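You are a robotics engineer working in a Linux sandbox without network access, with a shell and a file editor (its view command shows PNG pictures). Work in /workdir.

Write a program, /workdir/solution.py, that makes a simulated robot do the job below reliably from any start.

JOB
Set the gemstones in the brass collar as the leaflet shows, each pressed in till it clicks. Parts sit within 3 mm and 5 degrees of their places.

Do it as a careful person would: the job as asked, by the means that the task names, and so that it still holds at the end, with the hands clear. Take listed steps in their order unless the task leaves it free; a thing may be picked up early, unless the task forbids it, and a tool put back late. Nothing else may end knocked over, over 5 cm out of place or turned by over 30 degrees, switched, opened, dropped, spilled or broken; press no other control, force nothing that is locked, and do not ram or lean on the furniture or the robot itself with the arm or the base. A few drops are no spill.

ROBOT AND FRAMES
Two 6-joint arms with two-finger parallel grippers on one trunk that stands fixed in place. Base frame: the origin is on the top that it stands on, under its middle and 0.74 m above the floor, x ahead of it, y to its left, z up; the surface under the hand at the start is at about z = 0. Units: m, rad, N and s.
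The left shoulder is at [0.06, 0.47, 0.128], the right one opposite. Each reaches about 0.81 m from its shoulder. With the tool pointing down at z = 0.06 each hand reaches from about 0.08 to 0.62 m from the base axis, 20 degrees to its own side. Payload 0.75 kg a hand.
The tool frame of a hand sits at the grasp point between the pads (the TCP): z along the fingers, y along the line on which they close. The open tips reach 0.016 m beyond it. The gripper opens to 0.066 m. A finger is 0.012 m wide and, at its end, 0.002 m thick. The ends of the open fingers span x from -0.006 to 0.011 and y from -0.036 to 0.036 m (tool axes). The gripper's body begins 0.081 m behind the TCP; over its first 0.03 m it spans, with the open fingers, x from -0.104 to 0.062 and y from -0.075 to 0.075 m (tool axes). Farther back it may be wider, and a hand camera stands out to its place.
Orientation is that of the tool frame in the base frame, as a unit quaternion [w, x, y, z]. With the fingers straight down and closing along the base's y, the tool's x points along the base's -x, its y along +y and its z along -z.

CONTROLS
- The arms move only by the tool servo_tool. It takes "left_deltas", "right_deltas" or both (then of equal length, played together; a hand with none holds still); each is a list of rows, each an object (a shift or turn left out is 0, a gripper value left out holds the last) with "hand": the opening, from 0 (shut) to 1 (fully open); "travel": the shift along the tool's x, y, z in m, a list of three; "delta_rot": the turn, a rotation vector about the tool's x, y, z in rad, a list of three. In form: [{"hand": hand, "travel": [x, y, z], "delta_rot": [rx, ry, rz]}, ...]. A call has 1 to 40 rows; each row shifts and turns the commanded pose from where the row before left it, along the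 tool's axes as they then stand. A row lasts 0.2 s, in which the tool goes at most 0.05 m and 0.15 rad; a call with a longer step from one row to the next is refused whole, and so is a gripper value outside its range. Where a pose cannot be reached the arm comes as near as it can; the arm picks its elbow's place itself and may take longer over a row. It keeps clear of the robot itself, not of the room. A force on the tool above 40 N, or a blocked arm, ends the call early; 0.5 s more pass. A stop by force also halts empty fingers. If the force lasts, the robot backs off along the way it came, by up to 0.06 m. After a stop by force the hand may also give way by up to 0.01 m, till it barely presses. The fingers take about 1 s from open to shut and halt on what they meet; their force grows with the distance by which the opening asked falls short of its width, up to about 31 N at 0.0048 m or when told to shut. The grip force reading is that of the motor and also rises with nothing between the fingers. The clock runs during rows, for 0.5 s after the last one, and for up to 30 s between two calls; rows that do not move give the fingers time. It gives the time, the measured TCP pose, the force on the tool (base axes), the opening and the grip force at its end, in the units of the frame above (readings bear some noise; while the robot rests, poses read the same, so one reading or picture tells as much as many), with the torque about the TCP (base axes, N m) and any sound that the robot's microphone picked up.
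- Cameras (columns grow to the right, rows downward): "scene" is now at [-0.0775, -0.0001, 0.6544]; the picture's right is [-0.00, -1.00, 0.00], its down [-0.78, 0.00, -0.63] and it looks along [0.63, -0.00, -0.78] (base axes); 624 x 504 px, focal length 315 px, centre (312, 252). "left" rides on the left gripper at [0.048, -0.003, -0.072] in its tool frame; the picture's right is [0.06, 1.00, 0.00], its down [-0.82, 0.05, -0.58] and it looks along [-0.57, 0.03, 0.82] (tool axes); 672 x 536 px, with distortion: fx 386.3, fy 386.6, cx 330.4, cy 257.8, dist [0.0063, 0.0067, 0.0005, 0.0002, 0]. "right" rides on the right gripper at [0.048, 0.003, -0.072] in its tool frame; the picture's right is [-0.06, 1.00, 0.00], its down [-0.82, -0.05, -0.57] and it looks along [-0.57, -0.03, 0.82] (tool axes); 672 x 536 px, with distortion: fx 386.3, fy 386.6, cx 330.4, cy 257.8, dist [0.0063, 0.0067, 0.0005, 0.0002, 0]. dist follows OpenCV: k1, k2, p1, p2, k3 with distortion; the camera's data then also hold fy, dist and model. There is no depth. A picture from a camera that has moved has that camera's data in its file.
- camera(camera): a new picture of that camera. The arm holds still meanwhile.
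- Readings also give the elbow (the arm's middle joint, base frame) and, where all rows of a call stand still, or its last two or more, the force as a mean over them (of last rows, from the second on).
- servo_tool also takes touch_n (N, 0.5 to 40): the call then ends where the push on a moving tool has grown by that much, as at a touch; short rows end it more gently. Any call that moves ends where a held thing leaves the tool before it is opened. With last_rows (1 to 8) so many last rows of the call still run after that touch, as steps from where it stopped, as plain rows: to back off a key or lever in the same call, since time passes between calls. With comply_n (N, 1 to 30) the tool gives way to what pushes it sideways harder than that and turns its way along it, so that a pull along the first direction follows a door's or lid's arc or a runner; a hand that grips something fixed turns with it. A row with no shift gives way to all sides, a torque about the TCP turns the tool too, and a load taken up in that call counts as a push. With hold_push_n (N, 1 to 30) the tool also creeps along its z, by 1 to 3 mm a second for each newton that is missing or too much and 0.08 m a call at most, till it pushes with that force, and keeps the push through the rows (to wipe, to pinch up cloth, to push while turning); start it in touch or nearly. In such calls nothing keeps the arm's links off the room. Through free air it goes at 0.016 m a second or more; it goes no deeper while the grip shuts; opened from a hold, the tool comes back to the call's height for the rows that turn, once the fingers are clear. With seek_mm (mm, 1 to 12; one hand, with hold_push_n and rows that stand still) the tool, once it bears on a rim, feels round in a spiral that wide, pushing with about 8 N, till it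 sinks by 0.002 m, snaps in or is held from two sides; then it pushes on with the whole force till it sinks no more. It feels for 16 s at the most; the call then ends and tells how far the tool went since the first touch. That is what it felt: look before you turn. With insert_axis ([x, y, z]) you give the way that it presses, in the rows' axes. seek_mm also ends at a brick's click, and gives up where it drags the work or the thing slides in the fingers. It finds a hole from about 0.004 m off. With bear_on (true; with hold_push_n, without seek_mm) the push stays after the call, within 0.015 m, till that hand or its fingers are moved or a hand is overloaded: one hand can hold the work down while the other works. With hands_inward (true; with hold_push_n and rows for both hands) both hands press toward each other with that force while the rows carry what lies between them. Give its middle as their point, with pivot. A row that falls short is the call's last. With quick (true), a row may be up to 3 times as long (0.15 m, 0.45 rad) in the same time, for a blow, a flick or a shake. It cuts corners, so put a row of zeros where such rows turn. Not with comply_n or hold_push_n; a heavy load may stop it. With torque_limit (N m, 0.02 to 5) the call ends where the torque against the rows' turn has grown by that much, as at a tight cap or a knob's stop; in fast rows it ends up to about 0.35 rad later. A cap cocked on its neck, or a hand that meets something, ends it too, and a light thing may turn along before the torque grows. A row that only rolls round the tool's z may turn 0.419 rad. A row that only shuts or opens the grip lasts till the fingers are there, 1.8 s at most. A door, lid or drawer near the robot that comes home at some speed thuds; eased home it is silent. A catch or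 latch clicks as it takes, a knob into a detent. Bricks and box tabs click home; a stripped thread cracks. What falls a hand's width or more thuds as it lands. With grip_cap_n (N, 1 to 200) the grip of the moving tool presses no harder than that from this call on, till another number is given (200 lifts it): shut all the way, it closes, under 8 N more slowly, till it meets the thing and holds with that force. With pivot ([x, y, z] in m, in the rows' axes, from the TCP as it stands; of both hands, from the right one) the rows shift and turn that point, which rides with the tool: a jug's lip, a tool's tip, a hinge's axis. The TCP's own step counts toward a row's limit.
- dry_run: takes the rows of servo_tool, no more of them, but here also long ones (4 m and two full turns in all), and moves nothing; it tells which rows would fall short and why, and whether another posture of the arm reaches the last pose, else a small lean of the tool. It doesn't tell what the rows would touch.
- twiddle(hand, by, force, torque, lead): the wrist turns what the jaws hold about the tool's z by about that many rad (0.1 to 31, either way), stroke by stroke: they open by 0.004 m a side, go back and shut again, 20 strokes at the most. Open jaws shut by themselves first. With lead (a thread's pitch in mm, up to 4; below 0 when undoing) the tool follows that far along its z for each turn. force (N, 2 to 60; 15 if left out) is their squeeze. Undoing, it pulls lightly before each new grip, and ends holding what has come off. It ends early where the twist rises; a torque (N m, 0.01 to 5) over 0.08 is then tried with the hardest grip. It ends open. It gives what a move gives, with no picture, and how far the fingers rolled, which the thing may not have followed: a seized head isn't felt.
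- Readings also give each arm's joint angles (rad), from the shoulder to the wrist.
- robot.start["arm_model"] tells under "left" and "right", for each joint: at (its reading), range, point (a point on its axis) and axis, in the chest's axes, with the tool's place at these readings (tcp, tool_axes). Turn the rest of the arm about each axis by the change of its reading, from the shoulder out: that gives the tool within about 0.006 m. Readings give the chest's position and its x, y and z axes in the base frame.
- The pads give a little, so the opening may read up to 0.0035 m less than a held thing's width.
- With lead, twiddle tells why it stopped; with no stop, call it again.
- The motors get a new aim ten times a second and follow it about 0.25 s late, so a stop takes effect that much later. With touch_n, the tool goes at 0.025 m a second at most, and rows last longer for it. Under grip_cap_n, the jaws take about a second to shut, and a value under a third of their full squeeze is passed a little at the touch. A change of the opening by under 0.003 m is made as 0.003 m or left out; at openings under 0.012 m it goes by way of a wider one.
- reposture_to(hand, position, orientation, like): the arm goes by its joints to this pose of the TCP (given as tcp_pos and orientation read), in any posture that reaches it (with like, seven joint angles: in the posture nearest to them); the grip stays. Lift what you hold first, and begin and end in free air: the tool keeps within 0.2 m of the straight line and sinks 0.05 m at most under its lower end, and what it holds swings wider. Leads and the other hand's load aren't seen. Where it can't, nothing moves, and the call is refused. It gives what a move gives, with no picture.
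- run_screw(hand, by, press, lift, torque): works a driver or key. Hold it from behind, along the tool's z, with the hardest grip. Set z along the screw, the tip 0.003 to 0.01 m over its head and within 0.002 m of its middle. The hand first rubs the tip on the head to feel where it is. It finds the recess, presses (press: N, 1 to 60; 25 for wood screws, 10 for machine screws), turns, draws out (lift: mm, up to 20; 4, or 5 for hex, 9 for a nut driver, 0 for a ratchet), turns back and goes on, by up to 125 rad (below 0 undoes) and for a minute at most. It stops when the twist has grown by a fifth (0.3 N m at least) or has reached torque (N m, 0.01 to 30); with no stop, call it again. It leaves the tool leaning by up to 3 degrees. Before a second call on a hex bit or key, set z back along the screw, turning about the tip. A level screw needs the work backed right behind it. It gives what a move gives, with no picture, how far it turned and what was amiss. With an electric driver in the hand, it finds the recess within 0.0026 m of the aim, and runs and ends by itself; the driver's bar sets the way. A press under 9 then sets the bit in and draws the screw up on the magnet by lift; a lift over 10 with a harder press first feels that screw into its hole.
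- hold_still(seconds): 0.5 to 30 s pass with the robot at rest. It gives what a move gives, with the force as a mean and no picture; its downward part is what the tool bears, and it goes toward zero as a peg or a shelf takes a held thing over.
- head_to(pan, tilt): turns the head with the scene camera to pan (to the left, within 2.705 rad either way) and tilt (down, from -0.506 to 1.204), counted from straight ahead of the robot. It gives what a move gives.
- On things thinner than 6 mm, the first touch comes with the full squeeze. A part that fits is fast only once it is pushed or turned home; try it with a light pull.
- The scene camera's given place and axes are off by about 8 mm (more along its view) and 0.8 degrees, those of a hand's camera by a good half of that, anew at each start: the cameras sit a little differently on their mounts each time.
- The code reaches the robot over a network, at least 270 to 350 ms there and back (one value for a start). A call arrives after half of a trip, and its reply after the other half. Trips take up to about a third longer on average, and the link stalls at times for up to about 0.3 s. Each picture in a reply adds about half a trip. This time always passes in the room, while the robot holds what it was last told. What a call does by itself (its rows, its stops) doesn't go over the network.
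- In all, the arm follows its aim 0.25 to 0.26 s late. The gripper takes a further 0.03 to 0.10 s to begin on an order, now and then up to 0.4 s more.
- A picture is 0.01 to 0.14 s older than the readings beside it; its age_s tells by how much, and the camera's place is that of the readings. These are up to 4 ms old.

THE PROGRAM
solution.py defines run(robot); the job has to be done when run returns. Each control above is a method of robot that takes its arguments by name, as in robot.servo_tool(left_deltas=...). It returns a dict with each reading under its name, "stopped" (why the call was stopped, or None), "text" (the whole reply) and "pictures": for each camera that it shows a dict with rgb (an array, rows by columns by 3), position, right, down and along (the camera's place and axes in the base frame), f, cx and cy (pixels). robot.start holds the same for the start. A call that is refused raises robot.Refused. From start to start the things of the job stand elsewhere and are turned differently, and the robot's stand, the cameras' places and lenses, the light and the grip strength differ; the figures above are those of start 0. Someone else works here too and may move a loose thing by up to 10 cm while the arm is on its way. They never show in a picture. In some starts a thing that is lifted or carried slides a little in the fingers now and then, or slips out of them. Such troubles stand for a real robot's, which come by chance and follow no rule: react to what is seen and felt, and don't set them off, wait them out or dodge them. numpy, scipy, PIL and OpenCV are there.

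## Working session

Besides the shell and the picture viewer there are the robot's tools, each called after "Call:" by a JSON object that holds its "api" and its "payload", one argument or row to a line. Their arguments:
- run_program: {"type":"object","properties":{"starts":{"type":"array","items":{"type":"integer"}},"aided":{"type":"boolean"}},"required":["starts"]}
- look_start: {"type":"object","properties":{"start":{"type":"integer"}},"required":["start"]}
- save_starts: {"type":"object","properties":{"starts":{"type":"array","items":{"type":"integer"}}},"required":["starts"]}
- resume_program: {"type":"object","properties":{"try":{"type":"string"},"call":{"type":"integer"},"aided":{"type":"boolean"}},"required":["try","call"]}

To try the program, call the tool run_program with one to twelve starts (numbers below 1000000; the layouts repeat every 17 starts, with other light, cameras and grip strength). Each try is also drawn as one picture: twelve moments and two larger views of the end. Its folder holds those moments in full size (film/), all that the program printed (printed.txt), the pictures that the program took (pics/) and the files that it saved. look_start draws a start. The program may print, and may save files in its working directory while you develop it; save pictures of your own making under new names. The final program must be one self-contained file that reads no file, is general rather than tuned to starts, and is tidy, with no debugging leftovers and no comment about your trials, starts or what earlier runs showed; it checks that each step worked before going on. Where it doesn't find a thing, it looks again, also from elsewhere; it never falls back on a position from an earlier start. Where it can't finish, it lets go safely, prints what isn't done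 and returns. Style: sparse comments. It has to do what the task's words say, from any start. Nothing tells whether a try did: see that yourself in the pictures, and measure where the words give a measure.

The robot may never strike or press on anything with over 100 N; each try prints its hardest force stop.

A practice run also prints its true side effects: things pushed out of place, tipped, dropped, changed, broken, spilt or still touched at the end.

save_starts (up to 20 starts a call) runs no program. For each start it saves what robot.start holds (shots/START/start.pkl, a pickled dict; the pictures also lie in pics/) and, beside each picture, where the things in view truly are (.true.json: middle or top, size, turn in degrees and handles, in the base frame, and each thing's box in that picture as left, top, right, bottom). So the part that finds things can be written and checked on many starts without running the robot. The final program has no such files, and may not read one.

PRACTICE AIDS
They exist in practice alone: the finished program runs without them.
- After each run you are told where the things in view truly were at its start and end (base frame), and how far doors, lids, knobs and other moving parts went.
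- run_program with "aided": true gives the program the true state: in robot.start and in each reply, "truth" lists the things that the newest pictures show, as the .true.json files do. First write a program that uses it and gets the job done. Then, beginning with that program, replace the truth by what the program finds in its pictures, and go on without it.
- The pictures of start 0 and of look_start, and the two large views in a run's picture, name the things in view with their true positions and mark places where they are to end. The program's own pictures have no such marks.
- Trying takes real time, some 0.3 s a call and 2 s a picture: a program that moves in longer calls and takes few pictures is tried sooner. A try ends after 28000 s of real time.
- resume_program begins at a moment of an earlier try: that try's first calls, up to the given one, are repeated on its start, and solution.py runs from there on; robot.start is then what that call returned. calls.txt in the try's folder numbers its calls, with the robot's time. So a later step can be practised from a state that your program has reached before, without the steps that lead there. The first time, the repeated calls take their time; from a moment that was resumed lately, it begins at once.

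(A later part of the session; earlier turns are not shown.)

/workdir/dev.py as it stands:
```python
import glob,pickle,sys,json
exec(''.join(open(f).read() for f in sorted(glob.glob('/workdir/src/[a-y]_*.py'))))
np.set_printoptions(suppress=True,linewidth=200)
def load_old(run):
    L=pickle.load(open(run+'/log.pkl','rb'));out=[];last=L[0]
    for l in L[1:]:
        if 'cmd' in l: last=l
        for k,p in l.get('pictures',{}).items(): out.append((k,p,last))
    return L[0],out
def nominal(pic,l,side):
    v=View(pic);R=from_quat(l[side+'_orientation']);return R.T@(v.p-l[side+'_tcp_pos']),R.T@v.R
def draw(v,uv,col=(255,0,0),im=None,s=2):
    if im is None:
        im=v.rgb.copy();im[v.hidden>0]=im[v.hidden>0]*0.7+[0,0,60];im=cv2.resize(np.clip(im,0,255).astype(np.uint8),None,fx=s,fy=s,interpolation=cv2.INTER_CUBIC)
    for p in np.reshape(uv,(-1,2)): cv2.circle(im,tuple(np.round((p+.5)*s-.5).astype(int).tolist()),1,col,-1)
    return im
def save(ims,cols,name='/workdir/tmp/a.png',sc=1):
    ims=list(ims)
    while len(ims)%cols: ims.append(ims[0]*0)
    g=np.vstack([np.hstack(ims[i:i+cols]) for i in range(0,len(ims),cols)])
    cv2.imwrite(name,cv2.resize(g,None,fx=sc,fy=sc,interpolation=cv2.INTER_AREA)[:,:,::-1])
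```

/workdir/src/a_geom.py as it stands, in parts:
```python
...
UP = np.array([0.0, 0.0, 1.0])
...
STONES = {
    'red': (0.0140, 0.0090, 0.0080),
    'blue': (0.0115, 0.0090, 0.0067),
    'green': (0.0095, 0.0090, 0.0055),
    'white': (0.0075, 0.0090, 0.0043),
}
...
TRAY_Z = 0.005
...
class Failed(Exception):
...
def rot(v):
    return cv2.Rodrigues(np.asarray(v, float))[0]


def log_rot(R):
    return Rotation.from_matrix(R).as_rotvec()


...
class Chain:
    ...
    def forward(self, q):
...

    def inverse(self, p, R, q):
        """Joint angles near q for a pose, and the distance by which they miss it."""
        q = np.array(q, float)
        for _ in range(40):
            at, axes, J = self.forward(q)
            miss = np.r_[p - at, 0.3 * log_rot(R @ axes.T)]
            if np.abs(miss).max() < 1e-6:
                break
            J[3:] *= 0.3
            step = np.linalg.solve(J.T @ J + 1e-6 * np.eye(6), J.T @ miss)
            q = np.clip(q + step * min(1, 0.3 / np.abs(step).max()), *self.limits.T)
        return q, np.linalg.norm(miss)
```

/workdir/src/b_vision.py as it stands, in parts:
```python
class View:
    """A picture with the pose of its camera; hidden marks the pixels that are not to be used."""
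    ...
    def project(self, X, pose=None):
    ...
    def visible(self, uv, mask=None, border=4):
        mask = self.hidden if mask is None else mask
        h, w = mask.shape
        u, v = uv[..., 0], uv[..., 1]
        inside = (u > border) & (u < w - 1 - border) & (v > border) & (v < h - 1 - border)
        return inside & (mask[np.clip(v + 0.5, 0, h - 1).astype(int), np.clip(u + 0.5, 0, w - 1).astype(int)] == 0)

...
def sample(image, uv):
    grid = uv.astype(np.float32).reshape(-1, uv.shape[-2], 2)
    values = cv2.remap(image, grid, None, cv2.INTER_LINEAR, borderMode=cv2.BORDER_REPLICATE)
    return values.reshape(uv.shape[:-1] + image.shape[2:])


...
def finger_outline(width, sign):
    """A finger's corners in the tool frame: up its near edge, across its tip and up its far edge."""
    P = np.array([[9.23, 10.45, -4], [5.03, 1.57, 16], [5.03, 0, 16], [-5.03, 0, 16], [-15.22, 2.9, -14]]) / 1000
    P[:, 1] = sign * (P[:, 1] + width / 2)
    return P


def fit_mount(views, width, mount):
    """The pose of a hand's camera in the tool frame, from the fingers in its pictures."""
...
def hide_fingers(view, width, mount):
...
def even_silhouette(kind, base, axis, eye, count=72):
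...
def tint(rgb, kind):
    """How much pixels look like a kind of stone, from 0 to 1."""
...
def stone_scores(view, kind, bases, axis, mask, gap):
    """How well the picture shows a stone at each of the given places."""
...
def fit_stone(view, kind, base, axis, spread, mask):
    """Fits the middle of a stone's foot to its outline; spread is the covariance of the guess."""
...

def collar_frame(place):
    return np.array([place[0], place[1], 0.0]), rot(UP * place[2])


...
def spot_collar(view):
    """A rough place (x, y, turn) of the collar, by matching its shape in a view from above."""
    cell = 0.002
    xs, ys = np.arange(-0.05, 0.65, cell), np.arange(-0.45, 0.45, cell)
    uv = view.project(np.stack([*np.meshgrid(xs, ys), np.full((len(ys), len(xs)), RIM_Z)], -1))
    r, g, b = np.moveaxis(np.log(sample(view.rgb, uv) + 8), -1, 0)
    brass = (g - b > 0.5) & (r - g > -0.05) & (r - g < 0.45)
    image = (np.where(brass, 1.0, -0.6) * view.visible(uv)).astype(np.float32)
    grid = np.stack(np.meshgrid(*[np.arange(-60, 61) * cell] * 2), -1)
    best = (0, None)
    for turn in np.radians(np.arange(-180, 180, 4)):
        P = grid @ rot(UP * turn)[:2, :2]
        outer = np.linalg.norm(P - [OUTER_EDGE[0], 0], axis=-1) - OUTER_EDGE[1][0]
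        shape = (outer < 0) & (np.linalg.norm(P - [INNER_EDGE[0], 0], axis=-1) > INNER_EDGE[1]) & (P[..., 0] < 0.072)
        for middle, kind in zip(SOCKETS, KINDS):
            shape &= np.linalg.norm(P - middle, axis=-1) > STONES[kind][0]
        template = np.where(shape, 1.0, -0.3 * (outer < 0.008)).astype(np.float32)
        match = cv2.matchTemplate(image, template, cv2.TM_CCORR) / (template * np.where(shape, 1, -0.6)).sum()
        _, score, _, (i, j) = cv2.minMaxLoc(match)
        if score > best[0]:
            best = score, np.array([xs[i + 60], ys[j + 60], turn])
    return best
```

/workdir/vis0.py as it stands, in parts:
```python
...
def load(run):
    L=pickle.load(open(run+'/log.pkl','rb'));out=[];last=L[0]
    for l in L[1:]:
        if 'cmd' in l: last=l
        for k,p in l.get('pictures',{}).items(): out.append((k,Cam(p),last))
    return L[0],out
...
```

View /workdir/start0/pics/000_scene.png

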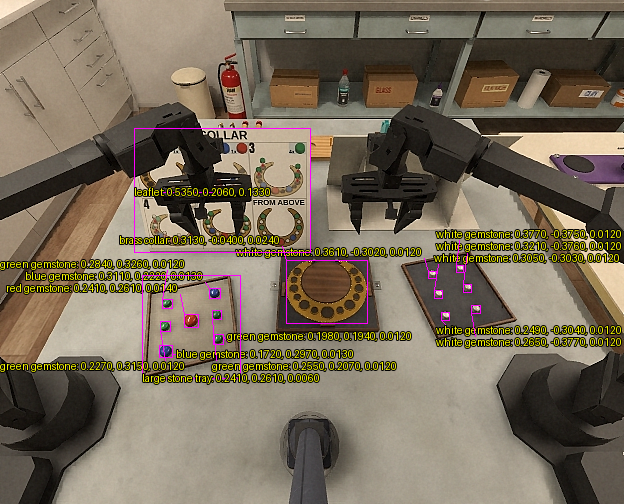

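```bash
cd /workdir && cat t1.py fing2.py mont.py crop.py plot.py; ls runs/005_start2 runs/005_start2/pics | head -80; cat shots/0/pics/000_left.true.json | head -c 2500
```

```text
from dev import *
import time
for i in range(17):
    s=pickle.load(open(f'shots/{i}/start.pkl','rb'))
    for side in ('left','right'):
        m=nominal(s['pictures'][side],s,side);f=fit_mount([View(s['pictures'][side])],s[side+'_grip_width'],m)
        print(i,side,(m[0]*1000).round(1),None if f is None else (((f[0]-m[0])*1000).round(1),np.degrees(log_rot(f[1]@m[1].T)).round(2)),end=' ')
    print()
st,V=load_old('runs/004_start5')
out=[];ims=[]
for side in ('left','right'):
    W=[v for v in V if v[0]==side];m=nominal(W[0][1],W[0][2],side)
    f=fit_mount([View(v[1]) for v in W[:4]],0.066,m);print((f[0]-m[0])*1000,np.degrees(log_rot(f[1]@m[1].T)))
    corr=np.zeros(6)
    for n,(s_,pic,l) in enumerate(W):
        v=View(pic);hide_fingers(v,0.066,f);t=time.time()
        sc,pl=spot_collar(v) if n<11 else (0,pl)
        o,Rc=collar_frame(pl)
        r=fit_collar(v,(Rc.T@(v.p-o),Rc.T@v.R) if n<11 else moved((v.p-[0.263,0.01,0],v.R),corr),[],(0.01,0.05),(16,10,6,4,2.5,2),v.hidden)
        corr=np.r_[r[0][0]+[0.263,0.01,0]-v.p,log_rot(r[0][1]@v.R.T)]
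        if n<12: print(side,round(sc,2),pl.round(3),r[2],round(r[3],2),(corr[:3]*1000).round(1),np.degrees(corr[3:]).round(2),round(time.time()-t,2))
        out.append((side,pic,l,r,m,f))
        if n in (0,5,9): ims.append(draw(v,v.project(collar_outline(r[0][0],range(13))[0],r[0])))
pickle.dump((st,out),open('tmp/fits.pkl','wb'));save(ims,3,sc=0.5)
from dev import *
sets=[]
for i in range(17):
    s=pickle.load(open(f'shots/{i}/start.pkl','rb'))
    for side in ('left','right'): sets.append((nominal(s['pictures'][side],s,side),[(View(s['pictures'][side]),s[side+'_grip_width'])]))
st,V=load_old('runs/005_start2')
for side in ('left','right'):
    W=[v for v in V if v[0]==side and v[2][side+'_tcp_pos'][0]<0.09 and v[2][side+'_grip_width']>0.005]
    sets.append((nominal(W[0][1],W[0][2],side),[(View(v[1]),v[2][side+'_grip_width']) for v in W]))
def pts(g,w,sign):
    hw,t,xa,ya,xd,yd=g/1000
    P=np.array([[xa,ya,-0.004],[hw,t,0.016],[hw,0,0.016],[-hw,0,0.016],[xd,yd,-0.014]]);P[:,1]=sign*(P[:,1]+w/2)
    X=[];O=[];T=[]
    for a,b,n,out in ((0,1,12,[1,0,0]),(2,3,7,[0,-sign,0]),(3,4,12,[0,-sign,0])):
        X.append(P[a]+(P[b]-P[a])*np.linspace(.12,.88,n)[:,None]);O.append(np.tile(out,(n,1)));T.append(np.tile(unit(P[b]-P[a]),(n,1)))
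    return np.vstack(X),np.vstack(O),np.vstack(T)
g=np.array([5.03,1.57,9.23,10.45,-15.22,2.9]);X0=[];M=[]
for m,vs in sets:
    f=fit_mount([vs[0][0]],vs[0][1],m);X0.append(np.r_[f[0]-m[0],log_rot(f[1]@m[1].T)]*1000);o=[]
    for v,w in vs:
        for sg in(-1,1):
            uv,n=image_normals(v,*pts(g,w,sg),f);off,s=find_edges(np.minimum(v.rgb.mean(2),210),uv,n,3);o.append((v,w,sg,uv+n*off[:,None],n,s>25))
    M.append(o)
def res(v):
    g=v[:6];X=v[6:].reshape(-1,6);out=[]
    for (m,_),o,x in zip(sets,M,X):
        f=moved(m,x/1000)
        for vw,w,sg,q,n,ok in o: out.append(((vw.project(pts(g,w,sg)[0],f)-q)*n).sum(1)[ok]*(2 if len(o)>2 else 1))
    return np.concatenate(out+[X[:,3:].ravel()/6*0.5,X[:,3:].mean(0)*5,[(g[1]-1.57)*10]])
s=least_squares(res,np.r_[g,np.ravel(X0)],loss='soft_l1',f_scale=0.4,max_nfev=12)
X=s.x[6:].reshape(-1,6);print(s.x[:6].round(2),X.mean(0).round(2),X.std(0).round(2),np.median(np.abs(s.fun)))
print(X[0::2].mean(0).round(2),X[1::2].mean(0).round(2))
import sys,cv2,numpy as np,os
out=sys.argv[1];cols=int(sys.argv[2]);sc=float(sys.argv[3]);fs=sys.argv[4:]
ims=[]
for f in fs:
    im=cv2.imread(f)
    if im.shape[:2]!=(536,672) and len(fs)>1:
        c=np.zeros((536,672,3),np.uint8);h,w=min(536,im.shape[0]),min(672,im.shape[1]);c[:h,:w]=im[:h,:w];im=c
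    im=cv2.resize(im,None,fx=sc,fy=sc,interpolation=cv2.INTER_AREA if sc<1 else cv2.INTER_CUBIC)
    cv2.putText(im,os.path.basename(f),(5,im.shape[0]-8),0,0.6,(0,255,255),2);ims.append(im)
while len(ims)%cols: ims.append(ims[0]*0)
cv2.imwrite(out,np.vstack([np.hstack(ims[i:i+cols]) for i in range(0,len(ims),cols)]))
import sys,cv2
f,x0,y0,x1,y1,s=sys.argv[1],*map(int,sys.argv[2:7])
im=cv2.imread(f)[y0:y1,x0:x1]
cv2.imwrite(sys.argv[7] if len(sys.argv)>7 else '/workdir/tmp/a.png',cv2.resize(im,None,fx=s,fy=s,interpolation=cv2.INTER_CUBIC))
import numpy as np,cv2
COL=[(200,60,0),(0,120,255),(0,160,0),(0,0,200),(160,0,160),(0,0,0)]
def panel(series,w=800,h=200,title='',x=None):
    im=np.full((h,w,3),255,np.uint8)
    ys=np.concatenate([np.asarray(s,float) for s in series]);lo,hi=np.nanmin(ys),np.nanmax(ys);hi+=1e-9
    for k in range(5):
        v=lo+(hi-lo)*k/4;y=int(h-10-(h-25)*k/4);cv2.line(im,(50,y),(w,y),(220,220,220));cv2.putText(im,f'{v:.1f}',(2,y+4),0,0.4,(0,0,0))
    for s,c in zip(series,COL*3):
        s=np.asarray(s,float);xx=np.arange(len(s)) if x is None else np.asarray(x,float)
        X=55+(w-65)*(xx-xx.min())/max(1e-9,xx.max()-xx.min());Y=h-10-(h-25)*(s-lo)/(hi-lo)
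        P=np.c_[X,Y].astype(np.int32);cv2.polylines(im,[P],False,c,1,cv2.LINE_AA)
        for p in P: cv2.circle(im,tuple(map(int,p)),2,c,-1)
    cv2.putText(im,title,(60,12),0,0.45,(0,0,0));return im
runs/005_start2:
calls.txt
film
film.png
log.pkl
out.txt
pics
printed.txt
solution.py

runs/005_start2/pics:
000_left.json
000_left.png
000_right.json
000_right.png
000_scene.json
000_scene.png
007_right.json
007_right.png
009_right.json
009_right.png
012_right.json
012_right.png
014_right.json
014_right.png
017_right.json
017_right.png
062_right.json
062_right.png
065_right.json
065_right.png
067_right.json
067_right.png
069_right.json
069_right.png
078_left.json
078_left.png
081_left.json
081_left.png
083_left.json
083_left.png
085_left.json
085_left.png
088_left.json
088_left.png
131_left.json
131_left.png
134_left.json
134_left.png
136_left.json
136_left.png
138_left.json
138_left.png
142_left.json
142_left.png
144_left.json
144_left.png
146_left.json
146_left.png
149_left.json
149_left.png
152_left.json
152_left.png
154_left.json
154_left.png
156_left.json
156_left.png
159_left.json
159_left.png
{"time_s": 0.0, "things": [{"name": "red gemstone", "centre": [0.241, 0.261, 0.014], "size": [0.028, 0.028, 0.017], "yaw": -76.0, "tilt": 0, "foot_top_z": [0.005, 0.022], "box": [471, -22, 523, 16]}, {"name": "white gemstone", "centre": [0.249, -0.304, 0.012], "size": [0.015, 0.015, 0.013], "yaw": -78.0, "tilt": 0, "foot_top_z": [0.005, 0.018]}, {"name": "white gemstone", "centre": [0.265, -0.377, 0.012], "size": [0.015, 0.015, 0.013], "yaw": -78.0, "tilt": 0, "foot_top_z": [0.005, 0.018]}, {"name": "blue gemstone", "centre": [0.311, 0.222, 0.013], "size": [0.023, 0.023, 0.016], "yaw": -76.0, "tilt": 0, "foot_top_z": [0.005, 0.021], "box": [392, 83, 427, 121]}, {"name": "blue gemstone",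 "centre": [0.172, 0.297, 0.013], "size": [0.023, 0.023, 0.016], "yaw": -76.0, "tilt": 0, "foot_top_z": [0.005, 0.021]}, {"name": "white gemstone", "centre": [0.305, -0.303, 0.012], "size": [0.015, 0.015, 0.013], "yaw": -78.0, "tilt": 0, "foot_top_z": [0.005, 0.018]}, {"name": "white gemstone", "centre": [0.321, -0.376, 0.012], "size": [0.015, 0.015, 0.013], "yaw": -78.0, "tilt": 0, "foot_top_z": [0.005, 0.018]}, {"name": "green gemstone", "centre": [0.284, 0.326, 0.012], "size": [0.019, 0.019, 0.014], "yaw": -76.0, "tilt": 0, "foot_top_z": [0.005, 0.02], "box": [549, 62, 586, 94]}, {"name": "green gemstone", "centre": [0.198, 0.194, 0.012], "size": [0.019, 0.019, 0.014], "yaw": -76.0, "tilt": 0, "foot_top_z": [0.005, 0.02]}, {"name": "white gemstone", "centre": [0.361, -0.302, 0.012], "size": [0.015, 0.015, 0.013], "yaw": -78.0, "tilt": 0, "foot_top_z": [0.005, 0.018]}, {"name": "white gemstone", "centre": [0.377, -0.375, 0.012], "size": [0.015, 0.015, 0.013], "yaw": -78.0, "tilt": 0, "foot_top_z": [0.005, 0.018]}, {"name": "green gemstone", "centre": [0.255, 0.207, 0.012], "size": [0.019, 0.019, 0.014], "yaw": -76.0, "tilt": 0, "foot_top_z": [0.005, 0.02], "box": [388, -14, 422, 23]}, {"name": "green gemstone", "centre": [0.227, 0.315, 0.012], "size": [0.019, 0.019, 0.014], "yaw": -76.0, "tilt": 0, "foot_top_z": [0.005, 0.02], "box": [569, -23, 608, -7]}, {"name": "brass collar", "centre": [0.313, -0.04, 0.024], "size": [0.189, 0.167, 0.011], "yaw": -90.0, "tilt": 0, "foot_top_z": [0.018, 0.029], "box": [-23, -25, 166, 190]}, {"name": "large stone tray", "centre": [0.241, 0.261, 0.006], "size": [0.19, 0.2, 0.012], "yaw": -76.0, "tilt": 0, "foot_top_z": [0.0, 0.012], "box": [339, -24, 658, 168]}, {"name": "leaflet", "centre": [0.535, 0.206, 0.133], "size": [0.42, 0.193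, 0.2
```

```bash
cd /workdir && P=runs/005_start2/pics; python3 mont.py tmp/a.png 4 0.7 $P/062_right.png $P/065_right.png $P/067_right.png $P/069_right.png $P/131_left.png $P/134_left.png $P/136_left.png $P/138_left.png $P/152_left.png $P/154_left.png $P/156_left.png $P/159_left.png; cat runs/005_start2/printed.txt | tail -30
```

```text
[[1.6, 0.4, -0.2], [0.0, 0.6, -1.1], [0.0, -1.2, -3.5], [-1.0, 1.2, 1.0]] [0.0, 0.3, -0.1]
[[1.0, -0.6, 1.4], [-1.0, -0.9, -6.7], [0.5, -0.9, -4.7], [-0.6, -0.8, -3.8]] [-0.1, 0.1, 0.1]
[[1.1, -2.4, -8.9], [-0.2, 0.0, -4.2], [0.2, -0.6, -4.1], [0.5, 0.0, -0.3]] [0.0, -0.1, 0.1]
[[-0.3, 0.0, 0.0], [-0.9, -0.8, -6.0], [0.2, -1.0, -4.5], [-0.1, -0.6, -4.0]] [-0.3, 0.3, -0.2]
[[0.9, -0.7, -0.3], [-0.8, -0.1, -0.3], [0.2, -1.3, -8.1], [-1.6, -1.3, -9.5]] [-0.9, 0.7, 0.1]
[[2.5, -1.1, -0.1], [-0.0, 0.6, 0.1], [0.4, -0.2, -0.3], [-0.3, 1.0, -0.4]] [0.3, 0.0, 0.2]
[[0.5, -2.7, -8.6], [-0.3, -1.1, -7.1], [-1.3, -0.6, -1.5], [-0.2, -1.2, -1.8]] [-0.2, -0.1, 0.2]
[[-1.3, -2.5, -5.6], [-0.3, -2.8, -4.5], [0.5, 0.9, 0.2], [-0.1, 1.0, -6.7]] [-0.3, 0.5, 0.0]
[[1.2, 1.0, -4.8], [0.4, 2.3, -7.8], [-1.3, 0.5, -1.9], [1.3, 1.0, -0.0]] [0.0, 0.1, 0.2]
[[1.2, -0.3, 0.5], [-0.3, 0.1, -0.8], [0.7, 0.5, -0.6], [-0.8, -0.7, 0.7]] [-0.3, 0.2, 0.3]
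[[-0.7, 3.1, -8.9], [-1.5, 2.5, -7.9], [0.5, 0.7, -2.2], [-0.1, -0.5, 1.5]] [-0.3, 0.0, 0.0]
[[2.1, 0.9, -5.5], [-0.9, -0.5, -5.0], [0.0, 1.6, -4.3], [1.6, -1.1, 2.1]] [-0.5, -0.5, 0.1]
[[-2.7, 2.4, -8.8], [-1.3, 2.8, -8.5], [0.2, -0.4, -0.8], [0.2, -0.0, 0.4]] [0.0, -0.5, -0.1]
[[-3.2, 2.9, -7.8], [0.1, 0.1, -3.0], [-1.2, 1.6, -4.9], [-0.2, 0.0, -0.3]] [-0.2, -0.2, 0.2]
[[-1.3, 1.6, -4.0], [-1.0, 1.3, -2.1], [0.4, -0.6, 0.6], [-1.1, 0.4, -4.3]] [0.3, 0.5, 0.1]
[[-1.8, 6.4, -9.1], [-1.1, 1.1, -2.3], [0.1, 0.2, -0.9], [0.0, -0.2, -3.2]] [0.3, 0.2, 0.0]
```

View /workdir/tmp/a.png

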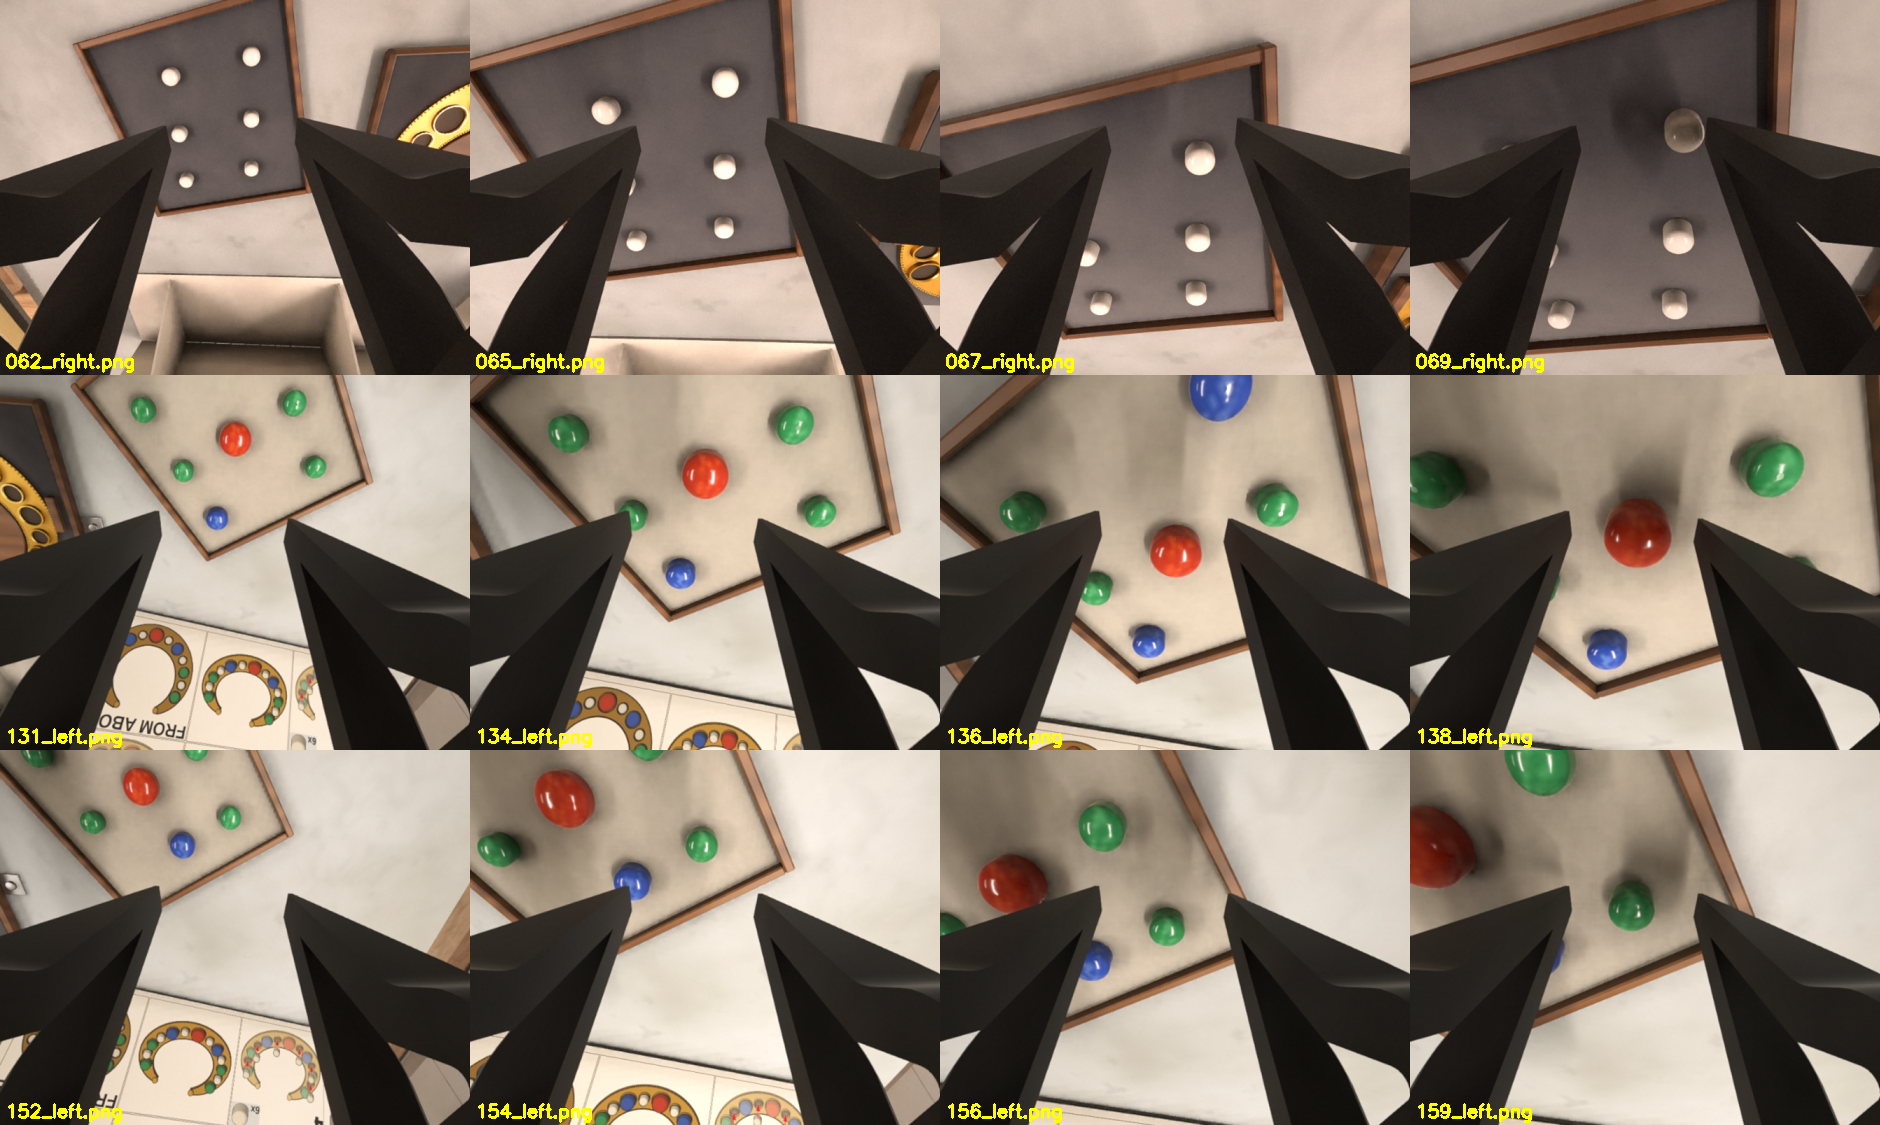

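```bash
cd /workdir && cat > an5.py <<'E'
from dev import *
for i in range(17):
    T={}
    for f in glob.glob(f'shots/{i}/pics/*.true.json'):
        for t in json.load(open(f))['things']: T[(t['name'],tuple(t['centre']))]=t
    T=list(T.values())
    if i==0: print(set(t['name'] for t in T))
    L=[t for t in T if t['size'][2]>0.1]
    S=[t for t in T if 'gem' in t['name']]
    o=[]
    for l in L:
        R=rot(UP*np.radians(l['yaw']))[:2,:2]
        d=[np.linalg.norm(np.maximum(np.abs((np.array(s['centre'][:2])-l['centre'][:2])@R)-np.array(l['size'][:2])/2,0)) for s in S]
        k=np.argmin(d);o.append((l['name'],l['centre'][:2],l['yaw'],round(d[k],3),S[k]['centre'][:2]))
    print(i,len(S),o)
E
python3 an5.py; python3 mont.py tmp/a.png 3 1.0 shots/4/pics/000_scene.png shots/10/pics/000_scene.png shots/11/pics/000_scene.png shots/1/pics/000_scene.png shots/3/pics/000_scene.png shots/0/pics/000_right.png
```

```text
{'white gemstone', 'green gemstone', 'brass collar', 'red gemstone', 'leaflet', 'large stone tray', 'blue gemstone'}
0 13 [('leaflet', [0.535, 0.206], -90.0, np.float64(0.128), [0.311, 0.222])]
1 11 [('leaflet', [0.611, -0.265], 90.0, np.float64(0.154), [0.36, -0.353]), ('leaflet', [0.63, 0.206], -81.0, np.float64(0.179), [0.353, 0.196])]
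2 13 []
3 13 [('leaflet', [0.538, 0.246], -102.0, np.float64(0.151), [0.306, 0.347])]
4 13 []
5 13 [('leaflet', [0.523, 0.27], -100.0, np.float64(0.105), [0.313, 0.242])]
6 13 [('leaflet', [0.515, 0.238], -105.0, np.float64(0.211), [0.178, 0.168]), ('leaflet', [0.511, -0.265], 90.0, np.float64(0.103), [0.312, -0.303])]
7 10 [('leaflet', [0.529, 0.246], -97.0, np.float64(0.142), [0.286, 0.221]), ('leaflet', [0.561, -0.215], 90.0, np.float64(0.288), [0.286, 0.221])]
8 13 []
9 13 [('leaflet', [0.534, 0.21], -74.0, np.float64(0.151), [0.276, 0.213])]
10 7 [('leaflet', [0.592, 0.262], -79.0, np.float64(0.137), [0.355, 0.259]), ('leaflet', [0.611, -0.215], 90.0, np.float64(0.308), [0.355, 0.259])]
11 8 [('leaflet', [0.613, 0.234], -86.0, np.float64(0.16), [0.349, 0.334]), ('leaflet', [0.611, -0.215], 90.0, np.float64(0.204), [0.31, -0.21])]
12 13 []
13 13 [('leaflet', [0.549, 0.249], -83.0, np.float64(0.239), [0.211, 0.25])]
14 11 [('leaflet', [0.56, 0.299], -89.0, np.float64(0.121), [0.342, 0.321]), ('leaflet', [0.561, -0.215], 90.0, np.float64(0.226), [0.239, -0.241])]
15 13 []
16 13 [('leaflet', [0.551, 0.244], -107.0, np.float64(0.138), [0.308, 0.25])]
```

View /workdir/tmp/a.png

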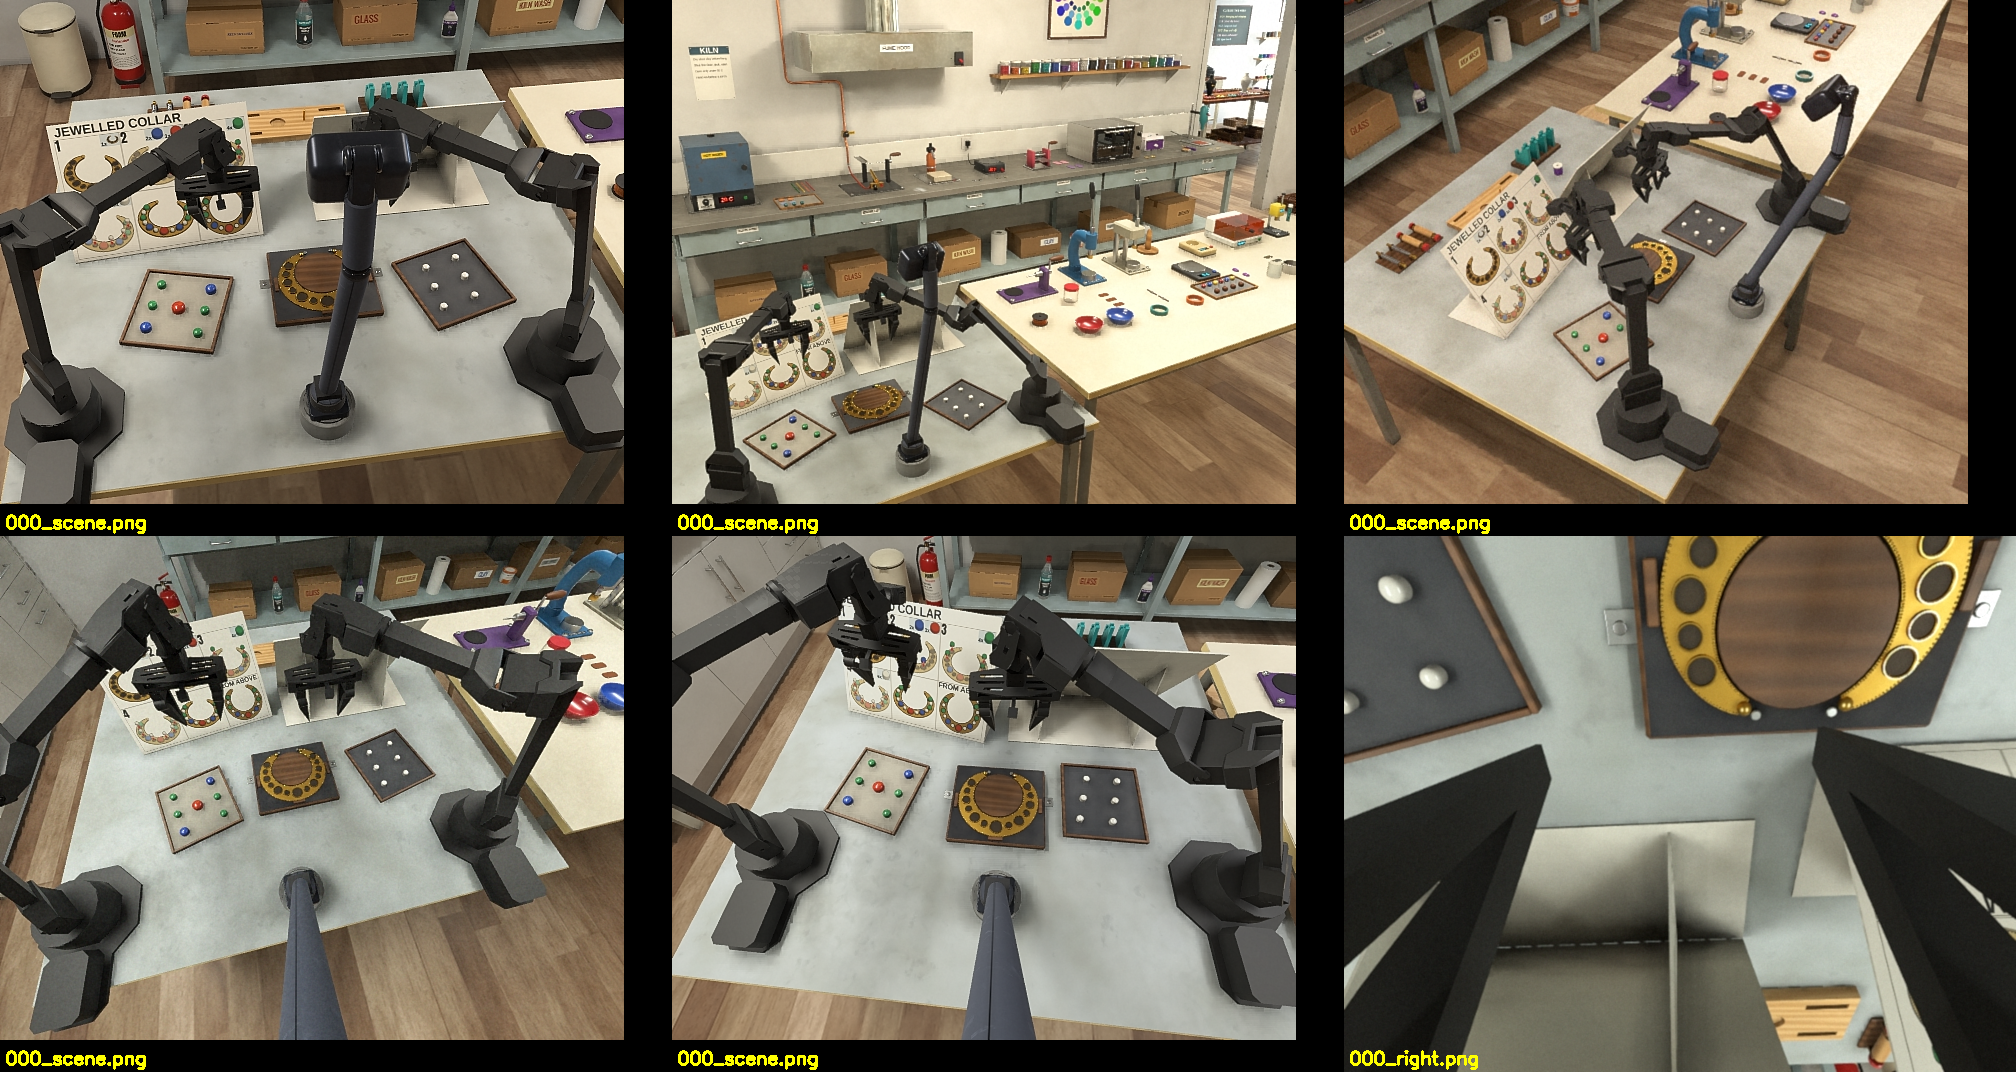

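```bash
cd /workdir && cp -r src src_v0 && python3 - <<'E'
import re
s=open('src/a_geom.py').read()
i=s.index('    def inverse(self')
s=s[:i].rstrip()+'''


def solve(forward, p, R, q, free=slice(None)):
    """Joint angles near q for a pose, or for a point if R is None; only the free joints move."""
    q = np.array(q, float)
    for _ in range(60):
        at, axes, J = forward(q)
        miss = p - at if R is None else np.r_[p - at, log_rot(R @ axes.T)]
        if np.abs(miss).max() < 2e-6:
            return q
        J = J[:len(miss), free]
        step = np.linalg.solve(J.T @ J + 1e-8 * np.eye(J.shape[1]), J.T @ miss)
        q[free] += step * min(1, 0.25 / np.abs(step).max())
    raise Failed('a place is out of reach')
'''
open('src/a_geom.py','w').write(s)
s=open('src/b_vision.py').read()
s=s.replace("[[9.23, 10.45, -4], [5.03, 1.57, 16], [5.03, 0, 16], [-5.03, 0, 16], [-15.22, 2.9, -14]]","[[9.0, 10.4, -4], [5, 1.6, 16], [5, 0, 16], [-5, 0, 16], [-15.7, 2.95, -14]]")
s=s.replace('''def collar_frame(place):
    return np.array([place[0], place[1], 0.0]), rot(UP * place[2])
''','''def search_stone(view, kind, base, axis, mask, ways, reach, step):
    """The best place for a stone on a grid about base, along the given ways, and its score."""
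    steps = np.arange(-reach, reach + step / 2, step)
    bases = base + np.stack(np.meshgrid(*[steps] * len(ways)), -1).reshape(-1, len(ways)) @ np.array(ways)
    gap = np.clip(0.8 * step * view.K[0, 0] / np.linalg.norm(base - view.p), 1.8, 5)
    scores, _ = stone_scores(view, kind, bases, axis, mask, gap)
    return bases[scores.argmax()], scores.max()


def spot_stones(view, kind, z, mask):
    """Places of the stones of a kind that stand at height z, with their scores."""
    cell = 0.0015
    radius, wall, dome = STONES[kind]
    steps = np.arange(-1.3, 1.3, cell / (view.p[2] - z)) * (view.p[2] - z)
    grid = np.stack([*np.meshgrid(view.p[0] + steps, view.p[1] + steps), np.full((len(steps),) * 2, z)], -1)
    uv = view.project(grid + UP * (wall + dome) / 2)
    rgb = sample(view.rgb, uv)
    look = np.log(rgb.min(2) + 12) if kind == 'white' else tint(rgb, kind)
    size = radius / cell
    response = cv2.GaussianBlur(look, (0, 0), 0.55 * size) - cv2.GaussianBlur(look, (0, 0), 1.2 * size)
    peaks = (response == cv2.dilate(response, np.ones((9, 9)))) & (response > 0.06) & view.visible(uv, mask)
    found = []
    for base in grid[peaks][np.argsort(-response[peaks])[:25]]:
        base, score = search_stone(view, kind, base, UP, mask, np.eye(3)[:2], 0.003, 0.001)
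        if score > 0.45:
            found.append((base, score))
    return found


def collar_frame(place):
    return np.array([place[0], place[1], place[3]]), rot(UP * place[2])
''')
s=s.replace("best = score, np.array([xs[i + 60], ys[j + 60], turn])","best = score, np.array([xs[i + 60], ys[j + 60], turn, 0])")
open('src/b_vision.py','w').write(s)
E
cat > t3.py <<'E'
from dev import *
import time
st,V=load_old('runs/005_start2')
print([(v[2][v[0]+'_grip_width']) for v in V[:5]])
ims=[]
for side in ('right','left'):
    W=[v for v in V if v[0]==side];m=nominal(W[0][1],W[0][2],side)
    f=fit_mount([View(W[0][1])],0.066,m)
    for s_,pic,l in W[5:]:
        v=View(pic);hide_fingers(v,l[side+'_grip_width'],f)
        Rt=v.R@m[1].T;pt=v.p-Rt@m[0]
        v.p=pt+Rt@(f[0]+[0.0035,0,0]);v.R=Rt@f[1]
        im=None;o=[];t=time.time()
        for kind in STONES:
            for b,sc in spot_stones(v,kind,TRAY_Z,v.hidden):
                b2,info,fr=fit_stone(v,kind,b,UP,np.eye(3)*0.01**2,v.hidden)
                o.append((kind[0],round(float(sc),2),round(float(fr),2),round(b2[2]*1000,1).item()))
                im=draw(v,v.project(even_silhouette(kind,b2,UP,v.p,30)[0]),{'red':(0,255,255),'blue':(255,255,0),'green':(255,0,255),'white':(255,0,0)}[kind],im)
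        print(side,round(pt[2],3),round(time.time()-t,2),o)
        ims.append(draw(v,[],im=im))
save(ims[:8]+ims[-4:],4,sc=0.36)
E
python3 t3.py
```

```text
[0.0661, 0.0461, 0.0281, 0.0149, 0.0]
right 0.192 0.12 [('w', 0.86, 1.0, 0.7), ('w', 0.89, 0.9, -2.9), ('w', 0.86, 0.92, 3.1), ('w', 0.88, 0.89, 1.4), ('w', 0.84, 0.96, 4.6), ('w', 0.84, 0.93, 3.0)]
right 0.097 0.08 [('w', 0.81, 1.0, 0.5), ('w', 0.85, 1.0, 2.6), ('w', 0.84, 0.99, 4.7), ('w', 0.83, 0.97, 3.2), ('w', 0.83, 0.93, 6.5), ('w', 0.45, 0.36, -0.3)]
right 0.058 0.05 [('w', 0.46, 1.0, 0.1), ('w', 0.82, 0.99, 4.4), ('w', 0.83, 0.94, 6.0)]
right 0.035 0.03 [('w', 0.75, 0.97, 5.6)]
left 0.193 0.14 [('r', 0.6, 0.99, -5.4), ('g', 0.56, 0.94, -1.3), ('g', 0.7, 1.0, -8.9), ('g', 0.67, 0.99, -0.8), ('g', 0.64, 0.96, 0.7), ('w', 0.52, 0.7, 2.5), ('w', 0.46, 0.6, 4.1), ('w', 0.45, 0.49, 6.6), ('w', 0.49, 0.36, 6.5), ('w', 0.51, 0.76, 9.5)]
left 0.102 0.08 [('r', 0.5, 0.99, 1.9), ('g', 0.48, 0.89, 3.7), ('g', 0.59, 1.0, 2.3), ('w', 0.58, 0.51, 5.3)]
left 0.061 0.07 [('r', 0.5, 1.0, 1.7), ('g', 0.59, 0.94, 3.6), ('g', 0.59, 1.0, -0.4), ('w', 0.46, 0.49, 3.3)]
left 0.038 0.05 [('g', 0.6, 0.93, 4.8), ('g', 0.46, 0.92, 1.1)]
left 0.196 0.13 [('b', 0.55, 0.97, -2.0), ('w', 0.65, 0.71, -9.5), ('w', 0.47, 0.5, 6.5), ('w', 0.46, 0.82, -12.9), ('w', 0.58, 0.79, 1.1), ('w', 0.62, 0.68, -4.1), ('w', 0.56, 0.78, -13.0), ('w', 0.54, 0.67, -5.5), ('w', 0.47, 0.6, -10.2)]
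left 0.1 0.07 [('w', 0.5, 0.54, -9.4), ('w', 0.67, 0.68, -2.2)]
left 0.061 0.05 [('r', 0.81, 1.0, 3.2), ('g', 0.52, 0.92, 2.9), ('w', 0.46, 0.5, 12.9)]
left 0.038 0.04 [('g', 0.55, 0.96, 4.2)]
left 0.192 0.12 [('r', 0.55, 1.0, -2.0), ('b', 0.51, 1.0, -2.7), ('g', 0.56, 1.0, -4.3), ('g', 0.68, 1.0, -4.3)]
left 0.1 0.07 [('g', 0.46, 0.92, 2.0)]
left 0.059 0.06 [('g', 0.47, 0.96, 0.8), ('g', 0.47, 0.92, 2.5), ('w', 0.48, 0.47, 7.4)]
left 0.038 0.04 [('w', 0.45, 0.44, 7.2)]
```

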